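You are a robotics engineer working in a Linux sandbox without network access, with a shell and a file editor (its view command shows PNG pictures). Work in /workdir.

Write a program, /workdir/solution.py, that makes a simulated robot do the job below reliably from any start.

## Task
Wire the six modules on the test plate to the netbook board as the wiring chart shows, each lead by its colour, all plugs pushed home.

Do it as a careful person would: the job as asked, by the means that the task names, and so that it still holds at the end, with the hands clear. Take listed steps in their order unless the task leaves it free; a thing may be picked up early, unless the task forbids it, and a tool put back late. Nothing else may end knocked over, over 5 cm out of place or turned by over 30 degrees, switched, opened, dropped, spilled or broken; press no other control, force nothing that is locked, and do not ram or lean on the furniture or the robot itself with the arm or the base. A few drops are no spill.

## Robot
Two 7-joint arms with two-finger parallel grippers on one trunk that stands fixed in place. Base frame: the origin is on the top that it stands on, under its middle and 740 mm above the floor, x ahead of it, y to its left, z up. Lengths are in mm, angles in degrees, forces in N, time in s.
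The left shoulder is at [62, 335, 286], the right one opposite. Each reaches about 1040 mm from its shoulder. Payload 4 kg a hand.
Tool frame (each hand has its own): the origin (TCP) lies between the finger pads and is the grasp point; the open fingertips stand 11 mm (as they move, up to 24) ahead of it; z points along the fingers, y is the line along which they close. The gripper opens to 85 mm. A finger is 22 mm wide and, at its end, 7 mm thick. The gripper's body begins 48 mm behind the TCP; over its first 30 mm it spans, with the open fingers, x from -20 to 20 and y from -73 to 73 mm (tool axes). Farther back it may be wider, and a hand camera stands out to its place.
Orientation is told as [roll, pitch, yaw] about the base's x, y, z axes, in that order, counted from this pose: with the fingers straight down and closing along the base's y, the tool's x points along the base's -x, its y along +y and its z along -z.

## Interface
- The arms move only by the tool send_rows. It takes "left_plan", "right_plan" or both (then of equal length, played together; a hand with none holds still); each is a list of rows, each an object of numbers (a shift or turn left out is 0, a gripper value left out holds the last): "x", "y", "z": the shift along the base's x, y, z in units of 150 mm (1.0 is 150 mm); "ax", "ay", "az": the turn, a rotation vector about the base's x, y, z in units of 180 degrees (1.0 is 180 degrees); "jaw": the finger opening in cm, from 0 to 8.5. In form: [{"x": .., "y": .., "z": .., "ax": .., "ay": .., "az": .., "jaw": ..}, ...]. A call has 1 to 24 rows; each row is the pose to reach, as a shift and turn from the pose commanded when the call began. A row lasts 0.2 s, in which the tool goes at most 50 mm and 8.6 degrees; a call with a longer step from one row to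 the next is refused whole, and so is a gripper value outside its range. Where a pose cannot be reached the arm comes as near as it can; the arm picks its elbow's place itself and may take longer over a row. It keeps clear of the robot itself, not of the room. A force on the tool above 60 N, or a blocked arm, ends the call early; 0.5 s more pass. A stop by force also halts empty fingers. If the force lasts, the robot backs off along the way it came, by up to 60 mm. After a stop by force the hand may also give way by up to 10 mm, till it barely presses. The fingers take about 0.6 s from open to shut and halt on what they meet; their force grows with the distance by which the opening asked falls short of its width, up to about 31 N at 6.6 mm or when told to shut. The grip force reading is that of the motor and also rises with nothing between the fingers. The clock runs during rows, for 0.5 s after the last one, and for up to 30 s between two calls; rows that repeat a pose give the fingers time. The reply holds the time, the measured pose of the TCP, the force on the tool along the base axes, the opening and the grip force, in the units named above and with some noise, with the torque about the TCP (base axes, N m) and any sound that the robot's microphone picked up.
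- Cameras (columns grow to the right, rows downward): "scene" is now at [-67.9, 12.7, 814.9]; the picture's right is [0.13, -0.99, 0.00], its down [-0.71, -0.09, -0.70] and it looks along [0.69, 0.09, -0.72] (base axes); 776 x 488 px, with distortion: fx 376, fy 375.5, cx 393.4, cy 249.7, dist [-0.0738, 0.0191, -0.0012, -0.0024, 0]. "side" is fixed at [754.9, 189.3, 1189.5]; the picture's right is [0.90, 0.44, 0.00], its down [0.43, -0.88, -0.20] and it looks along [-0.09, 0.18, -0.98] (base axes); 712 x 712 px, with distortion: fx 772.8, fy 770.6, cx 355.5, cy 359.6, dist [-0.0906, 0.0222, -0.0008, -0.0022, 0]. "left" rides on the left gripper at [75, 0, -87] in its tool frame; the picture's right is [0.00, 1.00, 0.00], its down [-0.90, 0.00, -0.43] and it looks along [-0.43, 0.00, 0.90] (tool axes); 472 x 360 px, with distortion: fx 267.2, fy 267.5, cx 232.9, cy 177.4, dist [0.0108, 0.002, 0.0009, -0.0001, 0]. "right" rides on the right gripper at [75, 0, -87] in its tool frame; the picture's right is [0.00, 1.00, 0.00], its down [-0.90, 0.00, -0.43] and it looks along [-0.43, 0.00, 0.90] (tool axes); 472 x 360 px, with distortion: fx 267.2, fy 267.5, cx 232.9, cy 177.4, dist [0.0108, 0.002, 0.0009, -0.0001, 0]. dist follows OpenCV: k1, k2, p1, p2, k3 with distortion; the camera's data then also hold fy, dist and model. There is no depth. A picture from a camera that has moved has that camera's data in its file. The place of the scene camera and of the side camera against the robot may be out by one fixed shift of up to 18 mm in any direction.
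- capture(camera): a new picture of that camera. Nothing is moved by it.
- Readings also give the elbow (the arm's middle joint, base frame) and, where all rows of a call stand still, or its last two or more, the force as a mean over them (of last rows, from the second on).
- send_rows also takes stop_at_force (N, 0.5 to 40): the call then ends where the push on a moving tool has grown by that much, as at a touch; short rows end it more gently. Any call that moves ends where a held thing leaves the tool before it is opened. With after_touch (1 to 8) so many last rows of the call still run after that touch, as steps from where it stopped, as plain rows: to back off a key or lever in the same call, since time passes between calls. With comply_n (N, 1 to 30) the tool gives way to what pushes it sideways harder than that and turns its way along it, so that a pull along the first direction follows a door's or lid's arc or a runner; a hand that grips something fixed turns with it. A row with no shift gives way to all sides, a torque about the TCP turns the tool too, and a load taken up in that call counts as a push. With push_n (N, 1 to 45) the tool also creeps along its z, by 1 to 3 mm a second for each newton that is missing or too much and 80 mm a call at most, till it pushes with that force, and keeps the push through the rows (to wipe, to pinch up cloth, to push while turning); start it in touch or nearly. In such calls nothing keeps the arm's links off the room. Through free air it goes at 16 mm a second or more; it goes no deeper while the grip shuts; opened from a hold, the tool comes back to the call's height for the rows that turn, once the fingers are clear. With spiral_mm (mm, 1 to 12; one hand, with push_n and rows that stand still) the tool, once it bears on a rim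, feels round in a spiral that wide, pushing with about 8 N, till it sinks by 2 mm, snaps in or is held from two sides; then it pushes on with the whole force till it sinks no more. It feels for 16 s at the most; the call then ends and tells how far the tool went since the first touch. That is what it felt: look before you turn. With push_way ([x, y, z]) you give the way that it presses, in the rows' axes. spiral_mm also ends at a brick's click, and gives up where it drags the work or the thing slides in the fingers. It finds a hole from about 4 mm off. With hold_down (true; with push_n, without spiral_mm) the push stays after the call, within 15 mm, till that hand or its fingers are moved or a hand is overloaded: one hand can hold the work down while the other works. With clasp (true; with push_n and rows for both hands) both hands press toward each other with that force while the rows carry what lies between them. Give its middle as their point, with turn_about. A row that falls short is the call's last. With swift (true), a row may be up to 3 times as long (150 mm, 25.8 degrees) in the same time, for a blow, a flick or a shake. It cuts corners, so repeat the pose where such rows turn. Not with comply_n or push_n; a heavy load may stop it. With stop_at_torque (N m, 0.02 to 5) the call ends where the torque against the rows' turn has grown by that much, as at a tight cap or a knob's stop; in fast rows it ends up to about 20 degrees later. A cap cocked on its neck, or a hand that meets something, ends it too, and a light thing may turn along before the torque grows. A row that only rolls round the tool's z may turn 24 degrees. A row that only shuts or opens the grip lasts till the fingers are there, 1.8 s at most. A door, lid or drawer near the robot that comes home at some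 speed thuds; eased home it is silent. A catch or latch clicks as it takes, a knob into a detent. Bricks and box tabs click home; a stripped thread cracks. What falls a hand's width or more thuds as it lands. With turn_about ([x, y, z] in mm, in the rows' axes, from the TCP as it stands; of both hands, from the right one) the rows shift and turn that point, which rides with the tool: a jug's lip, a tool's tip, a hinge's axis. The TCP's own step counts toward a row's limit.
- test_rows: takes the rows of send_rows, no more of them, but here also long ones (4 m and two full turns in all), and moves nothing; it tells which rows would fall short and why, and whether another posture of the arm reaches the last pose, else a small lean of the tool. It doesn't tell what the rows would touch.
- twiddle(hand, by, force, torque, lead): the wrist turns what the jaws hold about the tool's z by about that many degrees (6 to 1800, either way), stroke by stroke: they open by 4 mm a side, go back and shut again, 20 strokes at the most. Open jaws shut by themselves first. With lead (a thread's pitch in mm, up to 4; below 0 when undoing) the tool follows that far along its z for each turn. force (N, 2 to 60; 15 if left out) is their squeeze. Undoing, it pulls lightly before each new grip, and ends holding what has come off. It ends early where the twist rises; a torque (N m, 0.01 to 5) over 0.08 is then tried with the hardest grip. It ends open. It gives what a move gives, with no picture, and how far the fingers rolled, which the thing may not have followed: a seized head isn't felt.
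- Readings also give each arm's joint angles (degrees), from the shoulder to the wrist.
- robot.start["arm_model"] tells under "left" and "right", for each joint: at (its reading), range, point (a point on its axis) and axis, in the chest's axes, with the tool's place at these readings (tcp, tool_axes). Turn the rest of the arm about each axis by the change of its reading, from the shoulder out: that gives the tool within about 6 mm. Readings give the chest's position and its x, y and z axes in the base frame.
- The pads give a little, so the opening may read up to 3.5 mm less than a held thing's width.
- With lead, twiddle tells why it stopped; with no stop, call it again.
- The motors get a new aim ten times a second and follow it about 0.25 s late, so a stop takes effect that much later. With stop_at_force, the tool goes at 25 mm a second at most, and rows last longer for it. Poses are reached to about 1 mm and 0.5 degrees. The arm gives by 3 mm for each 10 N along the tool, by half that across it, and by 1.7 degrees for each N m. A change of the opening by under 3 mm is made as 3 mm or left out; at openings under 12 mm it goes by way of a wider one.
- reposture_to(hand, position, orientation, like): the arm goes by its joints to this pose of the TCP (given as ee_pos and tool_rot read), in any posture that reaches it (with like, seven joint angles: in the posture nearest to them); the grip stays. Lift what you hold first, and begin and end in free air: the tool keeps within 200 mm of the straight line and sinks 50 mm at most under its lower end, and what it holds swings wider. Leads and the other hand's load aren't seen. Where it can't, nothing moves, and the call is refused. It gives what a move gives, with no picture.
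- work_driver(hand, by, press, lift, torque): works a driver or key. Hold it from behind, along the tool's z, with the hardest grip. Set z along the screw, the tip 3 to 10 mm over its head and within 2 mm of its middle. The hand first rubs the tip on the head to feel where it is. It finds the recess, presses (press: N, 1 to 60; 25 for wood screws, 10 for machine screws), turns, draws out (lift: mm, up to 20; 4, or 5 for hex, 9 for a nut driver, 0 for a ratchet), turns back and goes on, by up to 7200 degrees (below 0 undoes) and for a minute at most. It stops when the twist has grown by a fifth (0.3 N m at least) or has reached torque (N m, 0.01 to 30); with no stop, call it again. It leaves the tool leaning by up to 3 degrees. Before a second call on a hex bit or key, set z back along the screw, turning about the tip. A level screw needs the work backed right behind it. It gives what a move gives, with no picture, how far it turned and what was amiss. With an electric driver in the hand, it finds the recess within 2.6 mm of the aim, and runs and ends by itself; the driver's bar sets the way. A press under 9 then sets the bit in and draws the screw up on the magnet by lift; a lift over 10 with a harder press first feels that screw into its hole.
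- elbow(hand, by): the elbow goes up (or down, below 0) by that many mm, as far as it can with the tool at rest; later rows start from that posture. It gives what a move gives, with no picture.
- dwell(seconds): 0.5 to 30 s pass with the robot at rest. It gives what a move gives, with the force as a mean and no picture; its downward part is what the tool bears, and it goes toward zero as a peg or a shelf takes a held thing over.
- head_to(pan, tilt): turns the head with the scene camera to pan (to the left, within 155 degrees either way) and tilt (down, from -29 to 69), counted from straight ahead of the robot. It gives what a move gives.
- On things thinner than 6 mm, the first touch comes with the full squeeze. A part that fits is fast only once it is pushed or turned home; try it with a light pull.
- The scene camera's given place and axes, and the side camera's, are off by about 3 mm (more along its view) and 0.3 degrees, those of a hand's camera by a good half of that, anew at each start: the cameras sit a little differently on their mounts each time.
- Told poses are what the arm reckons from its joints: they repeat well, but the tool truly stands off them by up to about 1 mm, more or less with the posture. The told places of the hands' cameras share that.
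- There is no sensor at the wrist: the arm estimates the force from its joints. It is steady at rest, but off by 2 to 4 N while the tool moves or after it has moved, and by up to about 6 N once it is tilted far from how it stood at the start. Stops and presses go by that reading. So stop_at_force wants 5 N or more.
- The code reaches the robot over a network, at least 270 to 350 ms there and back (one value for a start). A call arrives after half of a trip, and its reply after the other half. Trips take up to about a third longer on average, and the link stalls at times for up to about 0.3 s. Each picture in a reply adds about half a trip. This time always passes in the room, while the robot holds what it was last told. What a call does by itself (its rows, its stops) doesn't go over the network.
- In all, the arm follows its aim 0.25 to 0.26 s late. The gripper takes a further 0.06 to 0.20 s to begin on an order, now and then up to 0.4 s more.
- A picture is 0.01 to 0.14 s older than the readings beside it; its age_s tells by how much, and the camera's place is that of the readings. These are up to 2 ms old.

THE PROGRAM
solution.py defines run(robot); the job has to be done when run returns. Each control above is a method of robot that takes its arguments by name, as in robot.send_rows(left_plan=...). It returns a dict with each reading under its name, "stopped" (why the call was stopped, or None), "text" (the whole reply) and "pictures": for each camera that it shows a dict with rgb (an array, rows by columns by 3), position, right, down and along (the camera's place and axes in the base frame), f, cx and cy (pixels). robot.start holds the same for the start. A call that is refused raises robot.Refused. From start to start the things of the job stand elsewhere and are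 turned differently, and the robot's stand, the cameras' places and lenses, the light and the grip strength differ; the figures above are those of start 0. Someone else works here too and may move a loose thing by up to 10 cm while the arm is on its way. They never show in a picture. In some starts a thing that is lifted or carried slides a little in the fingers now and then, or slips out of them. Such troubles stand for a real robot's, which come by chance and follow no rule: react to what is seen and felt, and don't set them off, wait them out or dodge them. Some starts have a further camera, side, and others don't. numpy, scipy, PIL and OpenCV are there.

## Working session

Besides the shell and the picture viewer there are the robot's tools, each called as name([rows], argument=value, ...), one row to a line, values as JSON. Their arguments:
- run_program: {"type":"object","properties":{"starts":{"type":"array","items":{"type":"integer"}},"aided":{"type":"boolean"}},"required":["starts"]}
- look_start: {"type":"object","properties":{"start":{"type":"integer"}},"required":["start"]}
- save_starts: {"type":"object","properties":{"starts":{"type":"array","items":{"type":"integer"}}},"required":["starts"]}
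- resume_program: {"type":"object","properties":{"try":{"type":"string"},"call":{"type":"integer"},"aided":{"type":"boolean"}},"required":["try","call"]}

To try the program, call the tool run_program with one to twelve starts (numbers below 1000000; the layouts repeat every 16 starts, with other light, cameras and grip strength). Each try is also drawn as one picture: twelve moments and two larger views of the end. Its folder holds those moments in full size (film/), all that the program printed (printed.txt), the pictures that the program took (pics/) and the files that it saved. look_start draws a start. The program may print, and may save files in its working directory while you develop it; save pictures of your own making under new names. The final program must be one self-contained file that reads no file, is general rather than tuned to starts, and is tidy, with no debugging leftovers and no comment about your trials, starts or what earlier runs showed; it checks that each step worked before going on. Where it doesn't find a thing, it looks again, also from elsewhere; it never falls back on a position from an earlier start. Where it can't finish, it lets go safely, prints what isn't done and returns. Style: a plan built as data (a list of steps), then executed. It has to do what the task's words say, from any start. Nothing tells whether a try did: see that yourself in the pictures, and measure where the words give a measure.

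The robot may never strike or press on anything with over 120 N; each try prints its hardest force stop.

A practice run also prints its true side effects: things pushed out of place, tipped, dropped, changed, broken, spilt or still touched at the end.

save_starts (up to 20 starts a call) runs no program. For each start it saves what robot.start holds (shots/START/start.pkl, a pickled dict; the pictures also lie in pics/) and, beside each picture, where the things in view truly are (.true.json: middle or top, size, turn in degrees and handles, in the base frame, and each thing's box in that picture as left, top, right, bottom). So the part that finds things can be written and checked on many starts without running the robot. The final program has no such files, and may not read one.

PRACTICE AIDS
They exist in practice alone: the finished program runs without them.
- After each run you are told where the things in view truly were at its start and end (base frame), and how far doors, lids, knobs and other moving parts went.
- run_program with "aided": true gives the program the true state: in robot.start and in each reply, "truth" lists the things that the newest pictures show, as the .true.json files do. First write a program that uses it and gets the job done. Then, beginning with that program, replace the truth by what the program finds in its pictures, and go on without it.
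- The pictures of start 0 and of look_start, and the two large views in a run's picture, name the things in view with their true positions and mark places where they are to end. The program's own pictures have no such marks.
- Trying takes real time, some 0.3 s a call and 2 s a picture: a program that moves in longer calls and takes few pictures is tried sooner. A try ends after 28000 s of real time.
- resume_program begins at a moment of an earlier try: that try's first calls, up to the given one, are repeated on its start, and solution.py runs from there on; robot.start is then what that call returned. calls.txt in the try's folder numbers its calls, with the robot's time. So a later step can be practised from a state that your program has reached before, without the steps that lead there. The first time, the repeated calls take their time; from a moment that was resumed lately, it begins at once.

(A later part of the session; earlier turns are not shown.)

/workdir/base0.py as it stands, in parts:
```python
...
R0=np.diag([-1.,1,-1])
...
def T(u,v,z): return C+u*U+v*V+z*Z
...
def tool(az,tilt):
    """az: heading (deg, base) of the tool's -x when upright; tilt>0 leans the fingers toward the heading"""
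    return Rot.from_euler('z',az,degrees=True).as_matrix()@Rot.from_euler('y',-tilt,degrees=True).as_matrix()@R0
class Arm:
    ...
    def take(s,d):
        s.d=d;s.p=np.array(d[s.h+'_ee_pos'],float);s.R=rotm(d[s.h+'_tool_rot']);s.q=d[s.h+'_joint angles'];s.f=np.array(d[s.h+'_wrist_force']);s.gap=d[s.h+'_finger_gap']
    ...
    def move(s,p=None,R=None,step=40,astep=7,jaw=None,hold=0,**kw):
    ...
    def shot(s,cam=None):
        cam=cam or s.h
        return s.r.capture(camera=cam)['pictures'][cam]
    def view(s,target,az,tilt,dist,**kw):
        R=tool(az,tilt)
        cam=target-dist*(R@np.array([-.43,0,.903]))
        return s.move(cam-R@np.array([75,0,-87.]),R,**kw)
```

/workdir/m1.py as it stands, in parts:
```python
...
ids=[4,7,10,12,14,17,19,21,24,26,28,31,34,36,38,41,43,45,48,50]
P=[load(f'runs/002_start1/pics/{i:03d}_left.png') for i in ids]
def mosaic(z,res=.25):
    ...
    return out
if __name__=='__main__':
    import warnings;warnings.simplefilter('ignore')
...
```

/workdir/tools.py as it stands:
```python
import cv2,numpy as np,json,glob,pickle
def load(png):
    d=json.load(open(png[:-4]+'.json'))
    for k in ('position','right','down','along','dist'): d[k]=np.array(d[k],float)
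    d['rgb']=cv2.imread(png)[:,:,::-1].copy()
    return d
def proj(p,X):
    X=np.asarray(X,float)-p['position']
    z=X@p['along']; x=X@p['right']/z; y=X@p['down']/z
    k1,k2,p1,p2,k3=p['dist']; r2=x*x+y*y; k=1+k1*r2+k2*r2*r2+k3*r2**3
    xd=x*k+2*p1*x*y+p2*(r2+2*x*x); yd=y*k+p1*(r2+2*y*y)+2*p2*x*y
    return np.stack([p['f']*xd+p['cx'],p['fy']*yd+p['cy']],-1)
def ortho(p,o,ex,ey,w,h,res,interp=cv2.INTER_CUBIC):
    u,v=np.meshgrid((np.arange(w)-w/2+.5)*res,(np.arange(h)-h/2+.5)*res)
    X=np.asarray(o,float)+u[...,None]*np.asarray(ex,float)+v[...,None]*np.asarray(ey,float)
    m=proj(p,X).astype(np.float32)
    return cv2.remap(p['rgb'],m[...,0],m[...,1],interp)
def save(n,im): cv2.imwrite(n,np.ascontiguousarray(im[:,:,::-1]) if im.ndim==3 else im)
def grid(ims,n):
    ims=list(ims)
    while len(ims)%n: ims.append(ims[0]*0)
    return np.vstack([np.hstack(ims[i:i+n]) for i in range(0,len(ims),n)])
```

View /workdir/v/a.png

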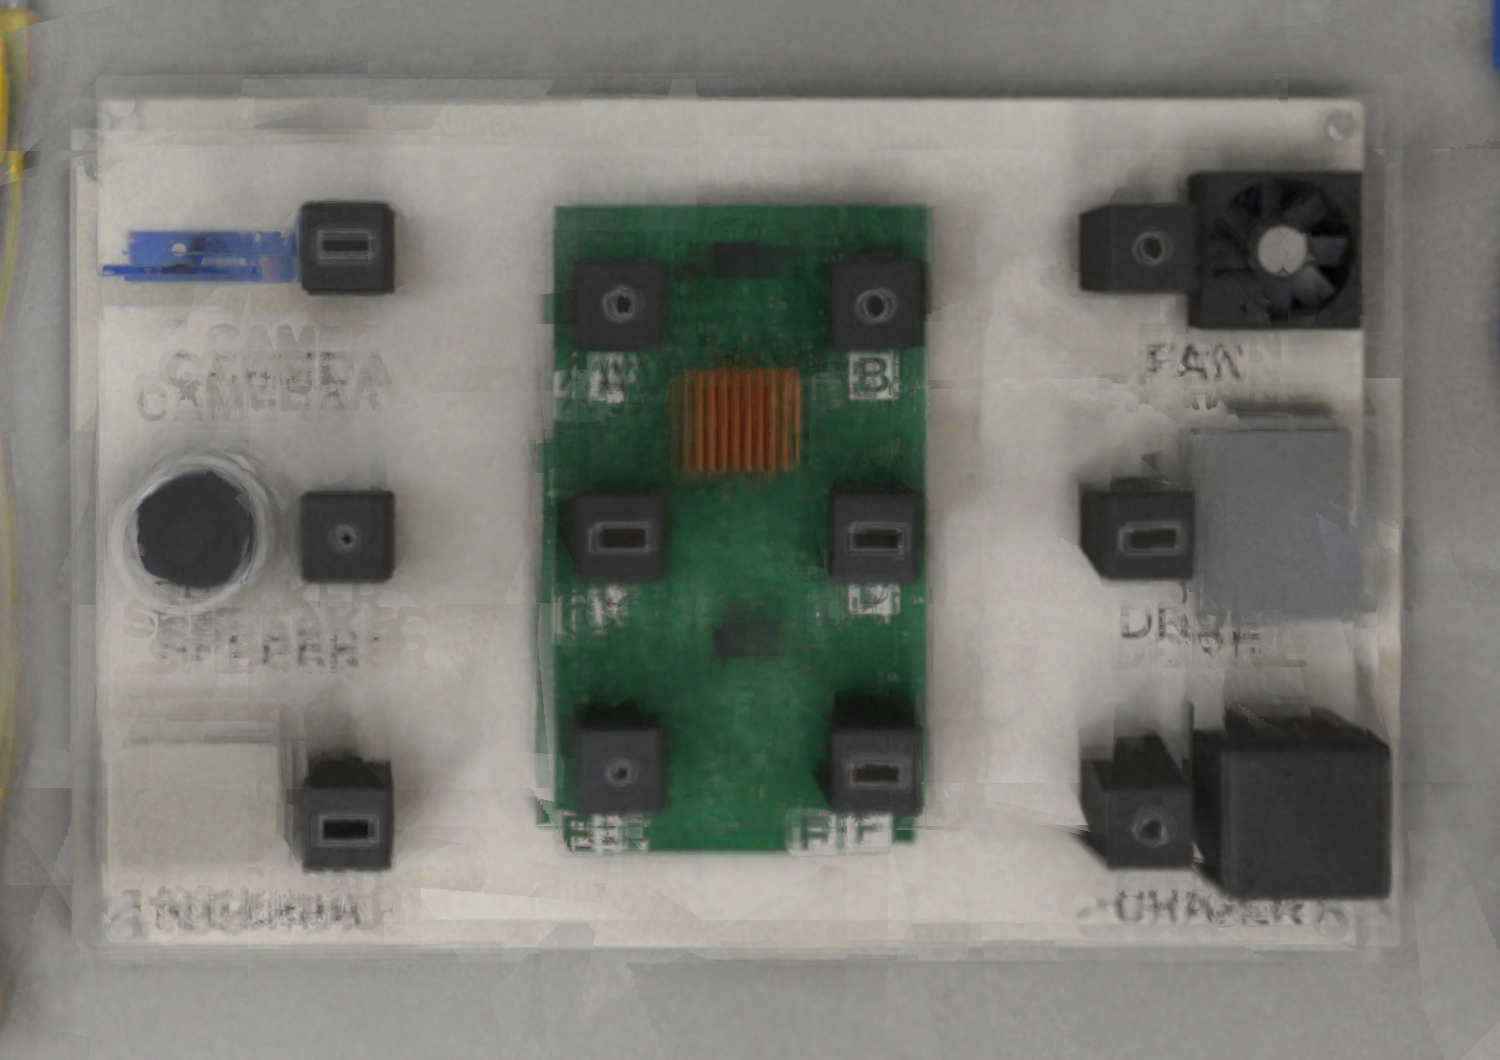

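```bash
cd /workdir; cat > m2.py <<'E'
from tools import *
from base0 import T,U,V,Z,C
from scipy.optimize import least_squares
from scipy.spatial.transform import Rotation as Rot
ids=[4,7,10,12,14,17,19,21,24,26,28,31,34,36,38,41,43,45,48,50]
P=[load(f'runs/002_start1/pics/{i:03d}_left.png') for i in ids]
SK=dict(CAM=(-101,71,'u'),SPK=(-101,-2,'j'),TP=(-101,-75,'u'),A=(-32,56.5,'b'),B=(31.5,56.5,'b'),C=(-32,-2,'u'),D=(31.5,-2,'u'),E=(-32,-61,'j'),F=(31.5,-61,'u'),FAN=(100,71,'b'),DRV=(100,-2,'u'),CHG=(100,-75,'b'))
res=.2
def tmpl(k):
    n=91;x,y=np.meshgrid((np.arange(n)-n//2)*res,(np.arange(n)-n//2)*res)
    if k=='u': d=np.maximum(abs(x)-6.9,abs(y)-3.1)
    else: d=np.hypot(x,y)-(3.6 if k=='b' else 2.6)
    return np.exp(-d*d/(2*.5**2)).astype(np.float32)
def adj(p,x):
    q=dict(p);M=np.array([p['right'],p['down'],p['along']]).T
    q['position']=p['position']+M@x[:3];M=M@Rot.from_rotvec(x[3:6],degrees=True).as_matrix()
    q['right'],q['down'],q['along']=M.T;return q
X={n:np.array([s[0],s[1],28.]) for n,s in SK.items()};cal=np.zeros(6)
for it in range(3):
    obs=[];pat={n:[] for n in SK}
    for i,p in enumerate(P):
        q=adj(p,cal)
        for n,s in SK.items():
            c=T(*X[n]);px=proj(q,c)
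            if not(15<px[0]<457 and 15<px[1]<345) or (px[1]>205 and abs(px[0]-234)>75): continue
            w=131 if it==0 else 111
            o=ortho(q,c,U,-V,w,w,res).astype(np.float32).mean(2)
            r=cv2.matchTemplate(o,tmpl(s[2]),cv2.TM_CCOEFF_NORMED)
            _,mx,_,(a,b)=cv2.minMaxLoc(r)
            if mx<.55 or not(0<a<r.shape[1]-1 and 0<b<r.shape[0]-1): continue
            da=.5*(r[b,a-1]-r[b,a+1])/(r[b,a-1]-2*mx+r[b,a+1]);db=.5*(r[b-1,a]-r[b+1,a])/(r[b-1,a]-2*mx+r[b+1,a])
            h=(r.shape[0]-1)/2
            obs.append((i,n,proj(q,c+U*(a+da-h)*res-V*(b+db-h)*res),mx))
            pat[n].append(ortho(q,c+U*(a+da-h)*res-V*(b+db-h)*res,U,-V,300,300,.1))
    names=list(SK)
    def f(x):
        Q=[adj(p,x[:6]) for p in P]
        return np.concatenate([proj(Q[i],T(*x[6+3*names.index(n):9+3*names.index(n)]))-px for i,n,px,_ in obs])
    r=least_squares(f,np.r_[cal,np.concatenate([X[n] for n in names])],loss='soft_l1',f_scale=.5)
    cal=r.x[:6]
    for k,n in enumerate(names): X[n]=r.x[6+3*k:9+3*k]
    print(len(obs),np.median(abs(r.fun)),r.fun.std(),cal.round(2))
for n in names: print(n,X[n].round(2),len(pat[n]))
e=r.fun.reshape(-1,2)
for i in range(len(P)):
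    m=[k for k,o in enumerate(obs) if o[0]==i]; print(ids[i],len(m),e[m].mean(0).round(2),e[m].std(0).round(2))
save('v/a.png',grid([np.clip(np.median(pat[n],0)*1.6,0,255).astype(np.uint8) for n in names],4))
E
python3 m2.py
```

```text
111 0.13590736359432753 0.20953340318951477 [-0.22  0.69  0.73 -0.09 -0.04  0.04]
111 0.13009917890251188 0.2091946522407059 [-0.21  0.7   0.69 -0.09 -0.04  0.03]
111 0.13024639957534134 0.20915608327821775 [-0.21  0.7   0.69 -0.09 -0.04  0.03]
CAM [-100.27   69.64   30.56] 11
SPK [-100.31   -2.41   30.47] 12
TP [-100.27  -74.42   30.5 ] 9
A [-32.28  55.66  30.62] 9
B [31.65 55.65 30.38] 10
C [-32.25  -2.35  30.5 ] 11
D [31.67 -2.36 30.57] 11
E [-32.26 -60.39  30.41] 10
F [ 31.65 -60.34  30.43] 6
FAN [99.73 69.66 30.43] 10
DRV [99.67 -2.38 30.43] 7
CHG [ 99.57 -74.31  30.79] 5
4 12 [-0.02 -0.01] [0.06 0.06]
7 12 [ 0.33 -0.08] [0.05 0.11]
10 3 [-0.11 -0.21] [0.09 0.03]
12 5 [-0.2   0.17] [0.13 0.07]
14 4 [ 0.2  -0.03] [0.05 0.09]
17 7 [-0.16 -0.25] [0.17 0.05]
19 10 [ 0.18 -0.03] [0.2  0.15]
21 8 [-0.29  0.2 ] [0.15 0.07]
24 3 [-0.09  0.28] [0.07 0.05]
26 5 [ 0.12 -0.05] [0.12 0.06]
28 4 [0.08 0.3 ] [0.08 0.09]
31 3 [0.06 0.49] [0.08 0.07]
34 4 [0.1  0.16] [0.05 0.06]
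36 5 [-0.35 -0.01] [0.14 0.11]
38 5 [-0.03 -0.44] [0.15 0.07]
41 7 [0.01 0.1 ] [0.05 0.08]
43 5 [-0.06 -0.17] [0.08 0.07]
45 3 [ 0.14 -0.  ] [0.06 0.06]
48 3 [-0.11 -0.03] [0.02 0.03]
50 3 [-0.05 -0.  ] [0.02 0.02]
```

View /workdir/v/a.png

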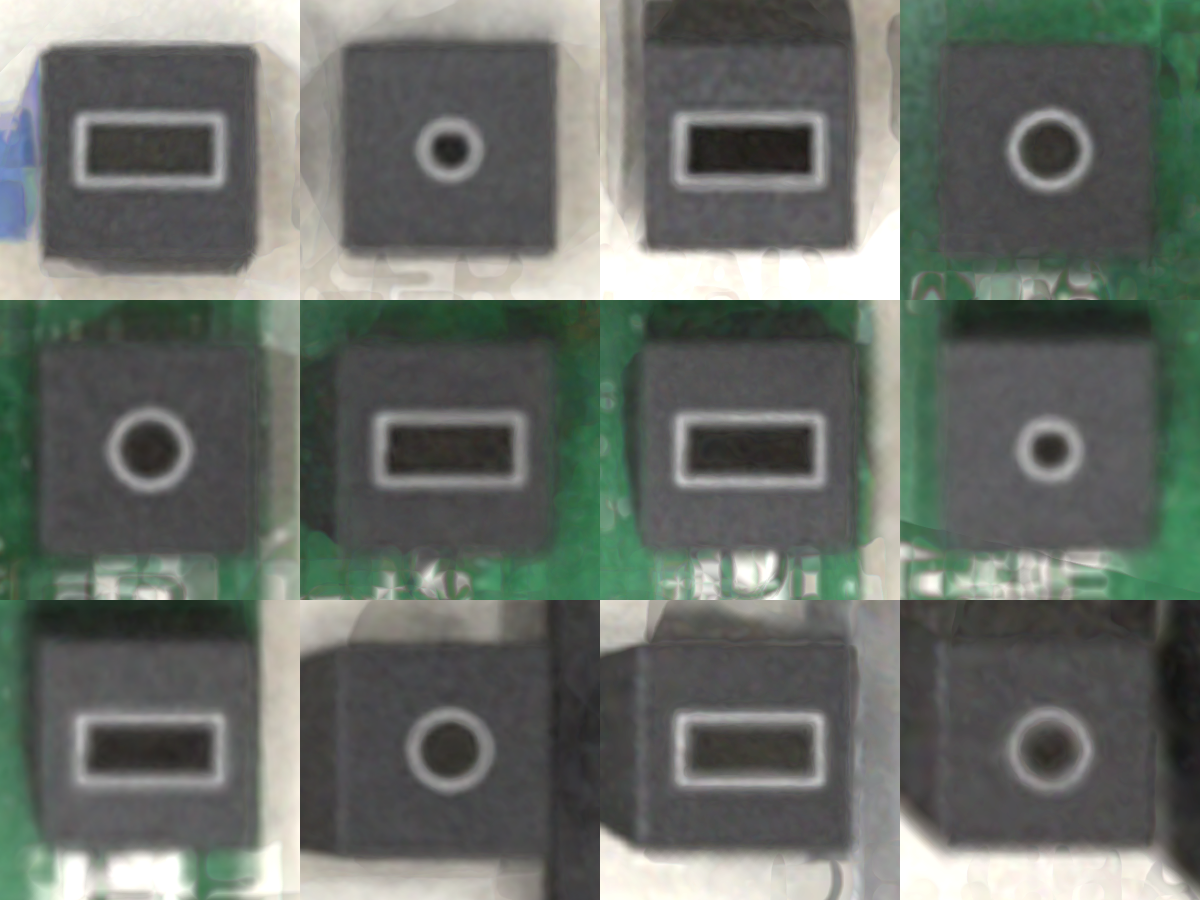

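```bash
cd /workdir; cat > kin0.py <<'E'
def skew(a): return np.array([[0,-a[2],a[1]],[a[2],0,-a[0]],[-a[1],a[0],0]])
class Kin:
    def __init__(s,start,hand):
        m=start['arm_model'][hand];s.q0=np.radians(m['at']);s.lim=np.radians(m['range'])
        o=np.array(start['chest position']);s.pt=np.array(m['point'])+o;s.ax=np.array(m['axis']);s.ax/=np.linalg.norm(s.ax,axis=1)[:,None]
        s.tcp=np.array(m['tcp'])+o;s.Rt=Rot.from_matrix(np.array(m['tool_axes']).T).as_matrix()
        s.K=[skew(a) for a in s.ax];s.K2=[k@k for k in s.K]
    def fk(s,q):
        R=np.eye(3);t=np.zeros(3);P=np.zeros((7,3));A=np.zeros((7,3))
        for i in range(7):
            P[i]=R@s.pt[i]+t;A[i]=R@s.ax[i];d=q[i]-s.q0[i]
            R=R@(np.eye(3)+np.sin(d)*s.K[i]+(1-np.cos(d))*s.K2[i]);t=P[i]-R@s.pt[i]
        return R@s.tcp+t,R@s.Rt,P,A
    def ik(s,p,R,q,n=60,up=.15):
        q=np.array(q,float)
        for it in range(n):
            pp,RR,P,A=s.fk(q)
            e=np.r_[(p-pp)/300,Rot.from_matrix(R@RR.T).as_rotvec()]
            J=np.vstack([np.cross(A,pp-P).T/300,A.T])
            Jp=J.T@np.linalg.inv(J@J.T+1e-3*np.eye(6))
            g=np.zeros(7);g[:3]=np.cross(A[:3],P[3]-P[:3])[:,2]/300*up*(it<n-8)
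            dq=Jp@e+g-Jp@(J@g)
            dq*=min(1,.35/max(1e-9,abs(dq).max()))
            q=np.clip(q+dq,s.lim[:,0]+.03,s.lim[:,1]-.03)
        pp,RR,P,A=s.fk(q)
        return q,np.linalg.norm(pp-p)+300*Rot.from_matrix(R@RR.T).magnitude(),P
    def best(s,p,R):
        out=[]
        for q7 in (-2,0,2):
            q,e,P=s.ik(p,R,[-np.arctan2(*(p-s.pt[1])[1::-1])*-s.ax[0][2],.7,0,1.3,0,1.1,q7])
            out.append((e>1,-P[3,2]*0+e,np.degrees(q),P))
        return min(out,key=lambda o:o[:2])[1:]
E
cat > k1.py <<'E'
exec(open('base0.py').read());exec(open('kin0.py').read())
st=pickle.load(open('shots/1/start.pkl','rb'));K=Kin(st,'left')
print(K.fk(np.radians([14.5, 50.3, 7.9, 71.4, -0.2, 66.5, -144.0]))[0])
for th in (35,45):
  print('theta',th)
  for h in range(-180,180,45):
    print('plug heading rel u',h)
    for v in (150,50,-50,-150):
        print(' '.join('#' if K.best(T(u,v,20),tool(h+45+180,-(90-th)))[0]<1 else '.' for u in range(-350,351,70)),end='   |   ')
    print()
E
time python3 k1.py
```

```text
[604.31234463 259.02418815  85.30625361]
theta 35
plug heading rel u -180
# # # # # . . . . . .   |   # # # # # . . . . . .   |   # # # # . . . . . . .   |   # # # . . . . . . . .   |   
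plug heading rel u -135
# # # # # # # . . . .   |   # # # # # # # . . . .   |   # # # # # # # . . . .   |   # # # # # # . . . . .   |   
plug heading rel u -90
. . # # # # # # # # .   |   . . # # # # # # # # .   |   . . # # # # # # # . .   |   # # # # # # # # # . .   |   
plug heading rel u -45
. . . . . # # # # # #   |   . . . . . # # # # # #   |   # . . # # # # # # # #   |   # # # # # # # # # # #   |   
plug heading rel u 0
# . . . . # # # # # #   |   # # # # # # # # # # #   |   # # # # # # # # # # #   |   # # # # # # # # # # .   |   
plug heading rel u 45
# # # # # # # # # # #   |   # # # # # # # # # # .   |   # # # # # # # # . . .   |   # # # # # . . . . . .   |   
plug heading rel u 90
# # # # # # # . . . .   |   # # # # # # . . . . .   |   # # # . . . . . . . .   |   . . . . . . . . . . .   |   
plug heading rel u 135
# # # # # . . . . . .   |   # # # . . . . . . . .   |   # # . . . . . . . . .   |   . . . . . . . . . . .   |   
theta 45
plug heading rel u -180
# # # # # # . . . . .   |   # # # # # . . . . . .   |   # # # # # . . . . . .   |   # # # # . . . . . . .   |   
plug heading rel u -135
# # # # # # # . . . .   |   # # # # # # # . . . .   |   # # # # # # # . . . .   |   # # # # # # . . . . .   |   
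plug heading rel u -90
. . . # # # # # # # .   |   . . # # # # # # # # .   |   . # # # # # # # # . .   |   # # # # # # # # # . .   |   
plug heading rel u -45
. . . . . # # # # # #   |   . . . . # # # # # # #   |   # # # # # # # # # # #   |   # # # # # # # # # # #   |   
plug heading rel u 0
. . . . # # # # # # #   |   # # # # # # # # # # #   |   # # # # # # # # # # #   |   # # # # # # # # # # .   |   
plug heading rel u 45
# # # # # # # # # # #   |   # # # # # # # # # # .   |   # # # # # # # # . . .   |   # # # # # # . . . . .   |   
plug heading rel u 90
# # # # # # # # . . .   |   # # # # # # # . . . .   |   # # # # # . . . . . .   |   . . . . . . . . . . .   |   
plug heading rel u 135
# # # # # # . . . . .   |   # # # . # . . . . . .   |   # # # . . . . . . . .   |   # . . . . . . . . . .   |   
real	0m42.847s
user	0m42.816s
sys	0m0.152s
```

```bash
cd /workdir; cat > exp0.py <<'E'
def rpy(R): return Rot.from_matrix(R@R0).as_euler('xyz',degrees=True).tolist()
def repost(A,K,p,R):
    e,q,P=K.best(np.asarray(p,float),R)
    print('repost',np.round(e,1),q.round(0))
    d=A.r.reposture_to(hand=A.h,position=[float(x) for x in p],orientation=rpy(R),like=q.tolist())
    A.take(d);A.cp,A.cR=A.p.copy(),A.R.copy();print(' ->',d['clock'],A.p,A.q,d['stopped'])
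    A.move(p,R)
def pickpose(c,head,th,back,low=1.5):
    """c: plug middle; back: how far behind the middle the low finger corner lies"""
    R=tool(head+180,-(90-th));d=np.array([np.cos(np.radians(head)),np.sin(np.radians(head)),0])
    corner=np.array([c[0],c[1],low])-back*d
    return corner-R@np.array([-11,0,24.]),R,d
SOCK=dict(CAM=(-100,72),SPK=(-100,0),TP=(-100,-72),A=(-32,58),B=(32,58),C=(-32,0),D=(32,0),E=(-32,-58),F=(32,-58),FAN=(100,72),DRV=(100,0),CHG=(100,-72))
def sock(n): return T(SOCK[n][0]-.3,SOCK[n][1]-2.36,30.4)
E
cat base0.py kin0.py exp0.py > solution.py; cat >> solution.py <<'E'
def run(robot):
    L=Arm(robot,'left');Rr=Arm(robot,'right');K=Kin(robot.start,'left');KR=Kin(robot.start,'right')
    L.move(T(-150,0,300),tool(-45,0))
    repost(L,K,T(-230,-100,250),tool(135,-40))
    for c in ([578,152,5],[505,169,5],[470,159,5]):
        L.view(np.array(c,float),135,-30,140,hold=1);L.shot()
    c=np.array([578,152,6.])
    p,R,d=pickpose(c,-47,40,10)
    L.move(p+[0,0,60],R,jaw=35,hold=3);L.shot()
    Rr.move(np.array([440,-60,200.]),tool(45,50),jaw=85)
    Rr.move(np.array([440,10,90.]),tool(45,50),hold=1);Rr.shot()
    L.move(p+[0,0,15],R,hold=1);L.shot();Rr.shot()
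    L.move(p,R,step=5,hold=1);L.shot();Rr.shot()
    L.move(jaw=0,hold=4);L.shot();Rr.shot()
    L.move(p+[0,0,40],R,step=10,hold=1);L.shot();Rr.shot()
    Rr.move(np.array([400,-30,160.]),tool(45,60),hold=1)
    L.move(p+[0,0,150],R,step=20,hold=1);L.shot();Rr.shot();L.shot('side')
    L.move(p+[0,0,150],tool(133,0),step=20,hold=1);L.shot();Rr.shot();L.shot('side')
E
```

```text
(no output)
```

run_program(starts=[1], aided=true)

```text
start 1: the program ran to its end; ended at 53 s after 35 calls; force stops 0; side effects: yellow test lead a is still touched; picture: runs/003_start1/film.png
truly, at the start (base frame, mm): white lead middle [830.0, 602.0, 2.0]; white plug middle [899.0, 490.0, 5.0], turned 32.0 degrees; white plug middle [760.0, 714.0, 5.0], turned 32.0 degrees; green lead middle [368.0, 246.0, 2.0]; green plug middle [470.0, 159.0, 6.0], turned 50.0 degrees; green plug middle [265.0, 332.0, 6.0], turned 50.0 degrees; blue lead middle [774.0, 559.0, 2.0]; blue plug middle [868.0, 467.0, 5.0], turned 46.0 degrees; blue plug middle [680.0, 650.0, 5.0], turned 46.0 degrees; yellow lead middle [489.0, 249.0, 2.0]; yellow plug middle [578.0, 152.0, 6.0], turned 43.0 degrees; yellow plug middle [399.0, 346.0, 6.0], turned 43.0 degrees; orange lead middle [406.0, 256.0, 2.0]; orange plug middle [505.0, 169.0, 5.0], turned 49.0 degrees; orange plug middle [306.0, 342.0, 5.0], turned 49.0 degrees; red lead middle [730.0, 660.0, 2.0]
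truly, at the end (base frame, mm): white lead middle [830.0, 602.0, 2.0]; white plug middle [899.0, 490.0, 5.0], turned 32.0 degrees; white plug middle [760.0, 714.0, 5.0], turned 32.0 degrees; green lead middle [368.0, 246.0, 2.0]; green plug middle [470.0, 159.0, 6.0], turned 50.0 degrees; green plug middle [265.0, 332.0, 6.0], turned 50.0 degrees; blue lead middle [774.0, 559.0, 2.0]; blue plug middle [868.0, 467.0, 5.0], turned 46.0 degrees; blue plug middle [680.0, 650.0, 5.0], turned 46.0 degrees; yellow lead middle [500.0, 239.0, 119.0]; yellow plug middle [563.0, 170.0, 147.0], turned 43.0 degrees; yellow plug middle [446.0, 296.0, 15.0], turned 38.0 degrees; orange lead middle [406.0, 256.0, 2.0]; orange plug middle [505.0, 169.0, 5.0], turned 49.0 degrees; orange plug middle [306.0, 342.0, 5.0], turned 49.0 degrees; red lead middle [730.0, 660.0, 2.0]
=None pics=[]
t=21.8 left err [0.7 0.1 0.5] 0.3 q=[10.0, 39.5, 6.8, 132.3, -123.4, 27.7, 161.1] f=[-0.1  1.2 -2. ] gap=85.2 stop=None pics=[]
t=23.4 left err [0.  0.3 0.3] 0.2 q=[18.9, 39.3, 15.2, 138.7, -128.2, 34.9, 163.6] f=[ 2.  -0.1 -0.4] gap=85.2 stop=None pics=[]
t=26.0 left err [0.3 0.4 0. ] 0.3 q=[7.1, 43.4, 12.6, 127.2, -120.4, 51.2, 162.9] f=[ 0.5  0.6 -2.2] gap=34.7 stop=None pics=[]
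t=29.9 right err [ 0.6 -0.6  0.6] 0.3 q=[21.4, 16.1, -4.7, 141.2, 29.5, -28.5, 167.4] f=[ 3.8 -1.7  1.5] gap=85.2 stop=None pics=[]
t=32.5 right err [-0.1 -0.1 -0.1] 0.2 q=[52.8, 41.8, 19.0, 139.9, 16.6, -52.4, 164.3] f=[ 2.7 -1.4  0.9] gap=85.2 stop=None pics=[]
t=34.3 left err [ 0.   0.  -0.3] 0.3 q=[7.7, 51.1, 13.4, 126.7, -125.7, 56.3, 169.1] f=[ 0.8 -0.3 -0.2] gap=34.7 stop=None pics=[]
t=36.8 left err [0.3 0.  0.5] 0.3 q=[11.0, 54.2, 17.7, 126.3, -126.5, 60.5, 168.2] f=[ 1.6 -0.3  0.1] gap=34.7 stop=None pics=[]
t=39.8 left err [0.4 0.  0.7] 0.3 q=[11.0, 54.1, 17.7, 126.3, -126.5, 60.5, 168.2] f=[ 1.5 -0.3  0.2] gap=10.8 stop=None pics=[]
t=42.5 left err [-0.1  0.5  0.4] 0.3 q=[11.3, 47.4, 18.5, 127.3, -122.1, 56.9, 163.3] f=[ 0.7  0.1 -0.6] gap=10.8 stop=None pics=[]
t=45.0 right err [ 27.2  27.5 -45. ] 6.6 q=[43.3, 38.9, 6.9, 144.9, 9.8, -57.6, 175.6] f=[ 2.9 -0.5  0.1] gap=85.2 stop=None pics=[]
clock: 45.0
left_ee_pos: [563.4, 168.1, 65.6]
left_tool_rot: [-0.1, 50.1, 132.7]
left_wrist_force: [0.5, 0.2, -0.5]
left_moment: [0.09, -0.08, -0.08]
left_finger_gap: 10.8
left_grasp_force: 36.8
left_joint angles: [11.3, 47.4, 18.5, 127.3, -122.1, 56.9, 163.3]
left_elbow: [366.1, 273.8, 569.0]
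right_ee_pos: [427.2, -2.5, 115.0]
right_tool_rot: [-0.3, -53.4, 45.2]
right_wrist_force: [2.9, -0.5, 0.1]
right_moment: [-0.08, 0.27, 0.42]
right_finger_gap: 85.2
right_grasp_force: 0.1
right_joint angles: [43.3, 38.9, 6.9, 144.9, 9.8, -57.6, 175.6]
right_elbow: [256.9, -152.1, 612.9]
right hand out of reach, approached as far as the arm can: row 2 (row 2: joint 4, 7 at its end (1 is at the shoulder); short by 29.0 mm and 3.0 degrees)
right joints allow a turn about the tool's z of: [360.0, -10.0]
chest position: [-0.1, -0.1, 285.9]
chest axes: [[1.0, 0.0, 0.0], [0.0, 1.0, 0.0], [0.0, 0.0, 1.0]]
head pan, tilt: [26.6, 54.6]
t=47.2 left err [0.2 1.  0.1] 0.3 q=[12.0, 29.2, 19.1, 125.3, -104.5, 46.2, 142.2] f=[-0.1  1.6 -1.6] gap=10.8 stop=None pics=[]
t=51.4 left err [0.6 1.  0.5] 0.4 q=[43.7, 41.8, 47.3, 81.9, -31.7, 69.8, 54.4] f=[ 0.5 -0.3 -1.3] gap=10.8 stop=None pics=[]
```

```bash
cd /workdir; cat > sh.py <<'E'
import sys
from tools import *
# sh.py run cols scale ids...   (ids: number, or a-b, or 'all')
run=glob.glob(f'runs/{sys.argv[1]}*')[0];n=int(sys.argv[2]);sc=float(sys.argv[3])
fs=sorted(glob.glob(run+'/pics/*.png'),key=lambda f:int(f.split('/')[-1].split('_')[0]));sel=[]
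for a in sys.argv[4:]:
    lo,hi=(a.split('-')+[a])[:2]
    sel+=[f for f in fs if int(lo)<=int(f.split('/')[-1].split('_')[0])<=int(hi)]
ims=[]
for f in sel:
    im=cv2.imread(f);w,h=int(472*sc),int(360*sc);k=min(w/im.shape[1],h/im.shape[0])
    im=cv2.resize(im,None,fx=k,fy=k,interpolation=cv2.INTER_CUBIC if k>1 else cv2.INTER_AREA);o=np.zeros((h,w,3),np.uint8);o[:im.shape[0],:im.shape[1]]=im[:h,:w]
    cv2.putText(o,f.split('/')[-1][:-4],(4,16),0,.55,(255,0,255),2);ims.append(o)
cv2.imwrite('v/a.png',grid(ims,n));print(len(ims))
E
ls runs/003_start1/pics/*.png | xargs -n1 basename | tr '\n' ' '; head -12 runs/003_start1/printed.txt; cat runs/003_start1/calls.txt | tr '\n' ';'; python3 sh.py 003 4 1 1-100
```

```text
000_left.png 000_right.png 000_scene.png 000_side.png 006_left.png 009_left.png 011_left.png 013_left.png 017_right.png 019_left.png 020_right.png 023_left.png 024_right.png 026_left.png 028_right.png 030_left.png 031_right.png 035_left.png 036_right.png 037_side.png 039_left.png 040_right.png 041_side.png t=3.2 left err [0.1 1.1 0.1] 0.2 q=[0.4, 21.5, -6.3, 81.2, 2.3, 77.5, -142.0] f=[ 0.4  0.8 -1.2] gap=85.2 stop=None pics=[]
repost 0.0 [  2.  13.  -3. 118. -58.  28.  88.]
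 -> 16.6 [530.6 162.3 249.8] [-0.1, 13.4, -5.6, 118.1, -56.8, 27.8, 86.6] None
t=17.7 left err [ 0.3 -0.2 -0.1] 0.4 q=[-0.9, 13.6, -6.1, 118.3, -58.1, 27.9, 88.5] f=[ 0.7  0.4 -0.7] gap=85.2 stop=None pics=[]
t=20.0 left err [ 0.5  0.8 -0. ] 0.2 q=[1.9, 42.9, -6.3, 118.0, -107.4, 15.1, 144.4] f=[ 0.9 -0.1 -0.3] gap=85.2 stop=None pics=[]
t=21.8 left err [0.7 0.1 0.5] 0.3 q=[10.0, 39.5, 6.8, 132.3, -123.4, 27.7, 161.1] f=[-0.1  1.2 -2. ] gap=85.2 stop=None pics=[]
t=23.4 left err [0.  0.3 0.3] 0.2 q=[18.9, 39.3, 15.2, 138.7, -128.2, 34.9, 163.6] f=[ 2.  -0.1 -0.4] gap=85.2 stop=None pics=[]
t=26.0 left err [0.3 0.4 0. ] 0.3 q=[7.1, 43.4, 12.6, 127.2, -120.4, 51.2, 162.9] f=[ 0.5  0.6 -2.2] gap=34.7 stop=None pics=[]
t=29.9 right err [ 0.6 -0.6  0.6] 0.3 q=[21.4, 16.1, -4.7, 141.2, 29.5, -28.5, 167.4] f=[ 3.8 -1.7  1.5] gap=85.2 stop=None pics=[]
t=32.5 right err [-0.1 -0.1 -0.1] 0.2 q=[52.8, 41.8, 19.0, 139.9, 16.6, -52.4, 164.3] f=[ 2.7 -1.4  0.9] gap=85.2 stop=None pics=[]
t=34.3 left err [ 0.   0.  -0.3] 0.3 q=[7.7, 51.1, 13.4, 126.7, -125.7, 56.3, 169.1] f=[ 0.8 -0.3 -0.2] gap=34.7 stop=None pics=[]
t=36.8 left err [0.3 0.  0.5] 0.3 q=[11.0, 54.2, 17.7, 126.3, -126.5, 60.5, 168.2] f=[ 1.6 -0.3  0.1] gap=34.7 stop=None pics=[]
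1 3.2 s send_rows;2 16.6 s reposture_to;3 17.7 s send_rows;4 20.0 s send_rows;5 20.3 s capture;6 21.8 s send_rows;7 22.1 s capture;8 23.4 s send_rows;9 23.7 s capture;10 26.0 s send_rows;11 26.3 s capture;12 29.9 s send_rows;13 32.5 s send_rows;14 32.8 s capture;15 34.3 s send_rows;16 34.6 s capture;17 35.0 s capture;18 36.8 s send_rows;19 37.0 s capture;20 37.5 s capture;21 39.8 s send_rows;22 40.1 s capture;23 40.5 s capture;24 42.5 s send_rows;25 42.8 s capture;26 43.2 s capture;27 45.0 s send_rows;28 47.2 s send_rows;29 47.5 s capture;30 47.9 s capture;31 48.3 s capture;32 51.4 s send_rows;33 51.7 s capture;34 52.1 s capture;35 52.7 s capture;19
```

View /workdir/v/a.png

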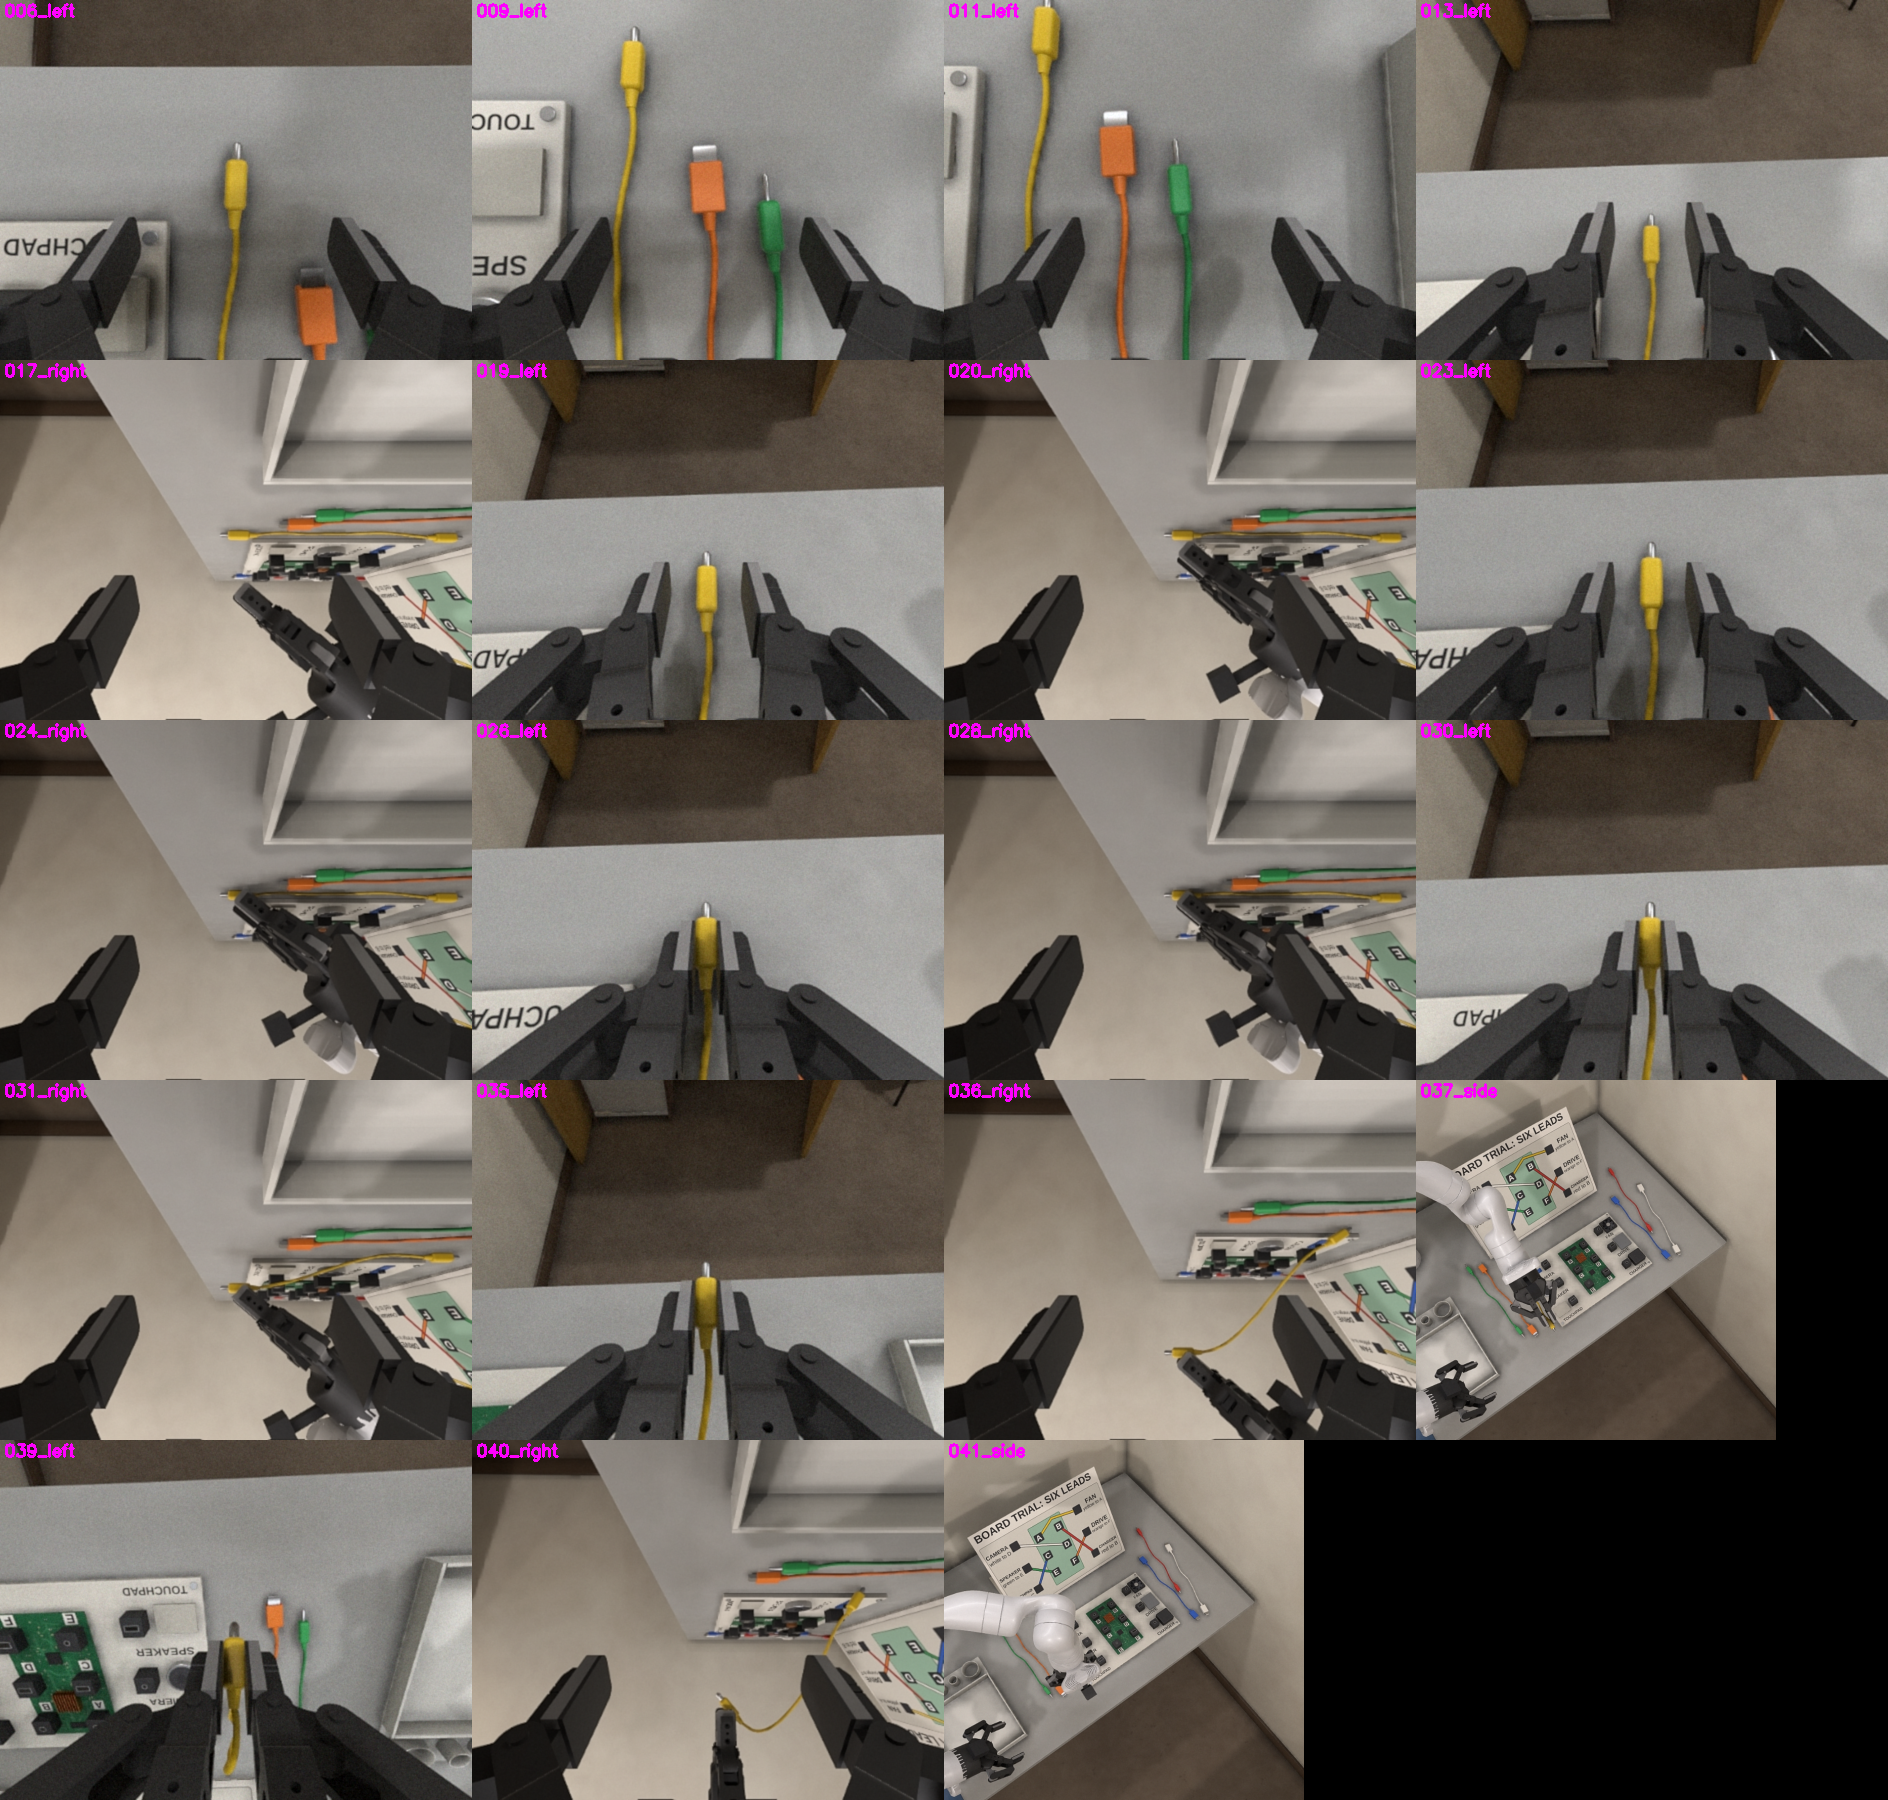

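```bash
cd /workdir; cat > m3.py <<'E'
from tools import *
def toolpose(p):
    # tool pose from the hand camera's told pose
    y=p['right'];a=p['along'];d=p['down']
    z=.9025*a+.4307*d;x=-.4307*a-.9025*d;R=np.array([x,y,z]).T
    return p['position']-R@np.array([75,0,-87.]),R
def sideview(pl,pr,c=(0,0,0),res=.25,w=700,h=700,y=0,step=10):
    t,R=toolpose(pl)
    im=ortho(pr,t+R@np.array([c[0],y,c[2]]),R[:,0],R[:,2],w,h,res).copy()
    im=(255*(im/255.)**.7).astype(np.uint8)
    for k in range(-300,301,step):
        a=int(w/2+(k-c[0])/res);b=int(h/2+(k-c[2])/res)
        o=im.copy();cv2.line(o,(a,0),(a,h),(255,0,0) if k==0 else (0,255,255),1);cv2.line(o,(0,b),(w,b),(255,0,0) if k==0 else (0,255,255),1)
        im=cv2.addWeighted(im,.7,o,.3,0)
        cv2.putText(im,str(k),(a,12),0,.4,(255,0,0));cv2.putText(im,str(k),(0,b),0,.4,(255,0,0))
    return im
if __name__=='__main__':
    f=lambda n:load(f'runs/003_start1/pics/{n}.png')
    a=sideview(f('026_left'),f('028_right'),(20,0,-60),.4,700,700,step=20)
    b=sideview(f('039_left'),f('040_right'),(0,0,10),.15,700,700)
    ims=[]
    for n,c,h in (('006_left',[578,152,5.5],-47),('009_left',[505,169,9],-41),('011_left',[470,159,5.5],-40)):
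        d=np.array([np.cos(np.radians(h)),np.sin(np.radians(h)),0]);ims.append(ortho(f(n),np.array(c)-8*d,np.cross(d,[0,0,1]),-d,230,700,.1))
    save('v/a.png',np.hstack([a,b]+ims))
E
python3 m3.py
```

```text
(no output)
```

View /workdir/v/a.png

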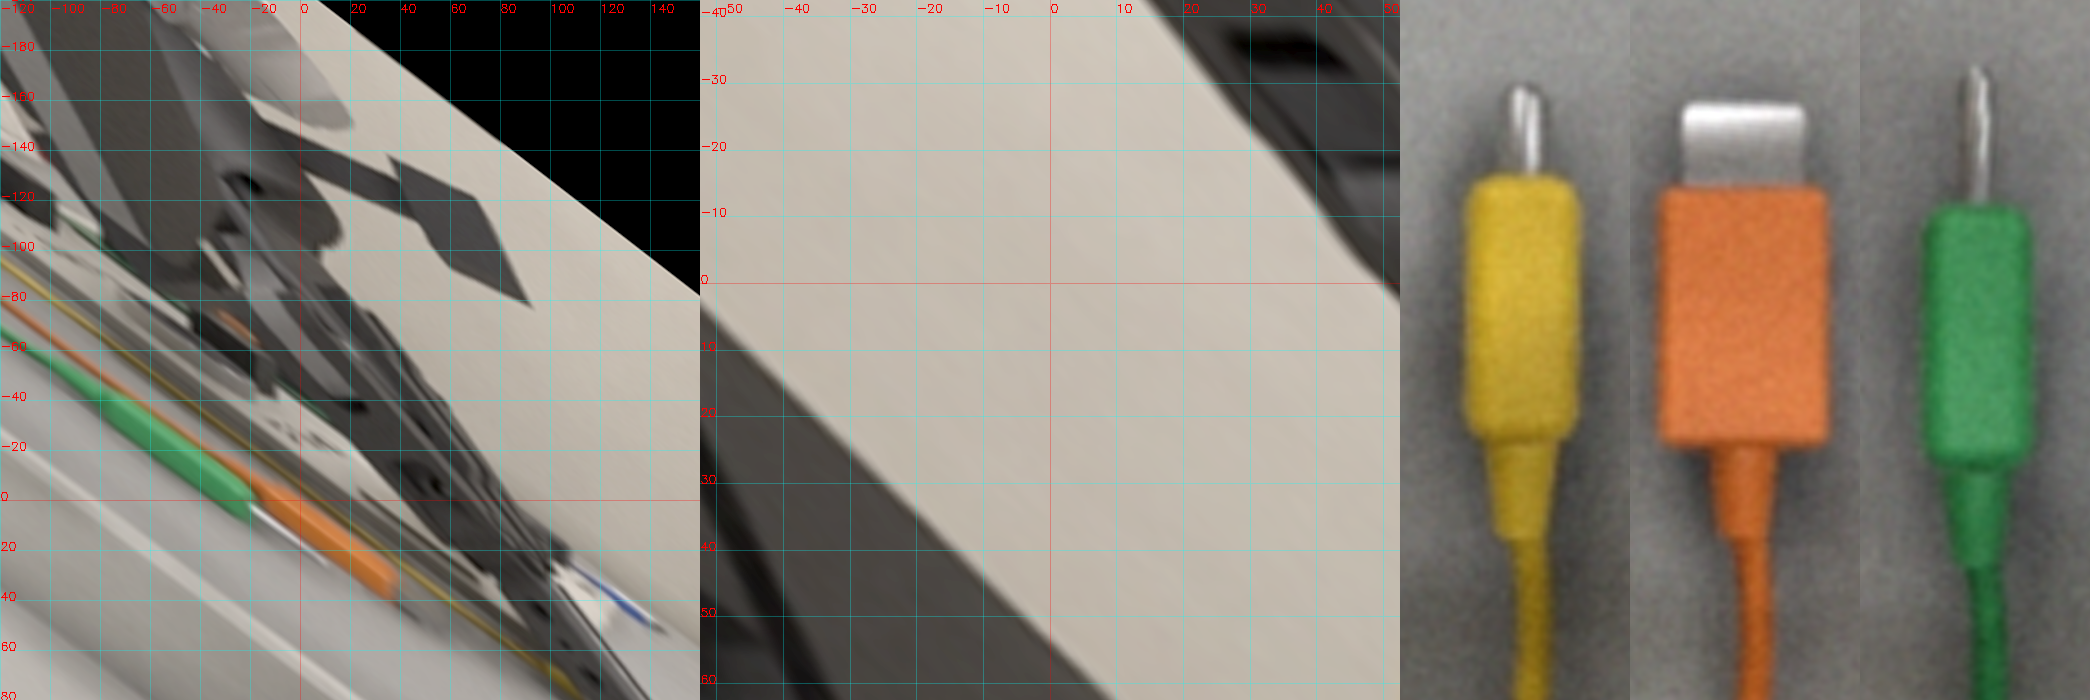

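```bash
cd /workdir; sed -i 's/z=.9025\*a+.4307\*d/z=.9025*a-.4307*d/; s/np.hstack(\[a,b\]+ims)/np.hstack([a,b])/' m3.py; python3 m3.py
```

```text
(no output)
```

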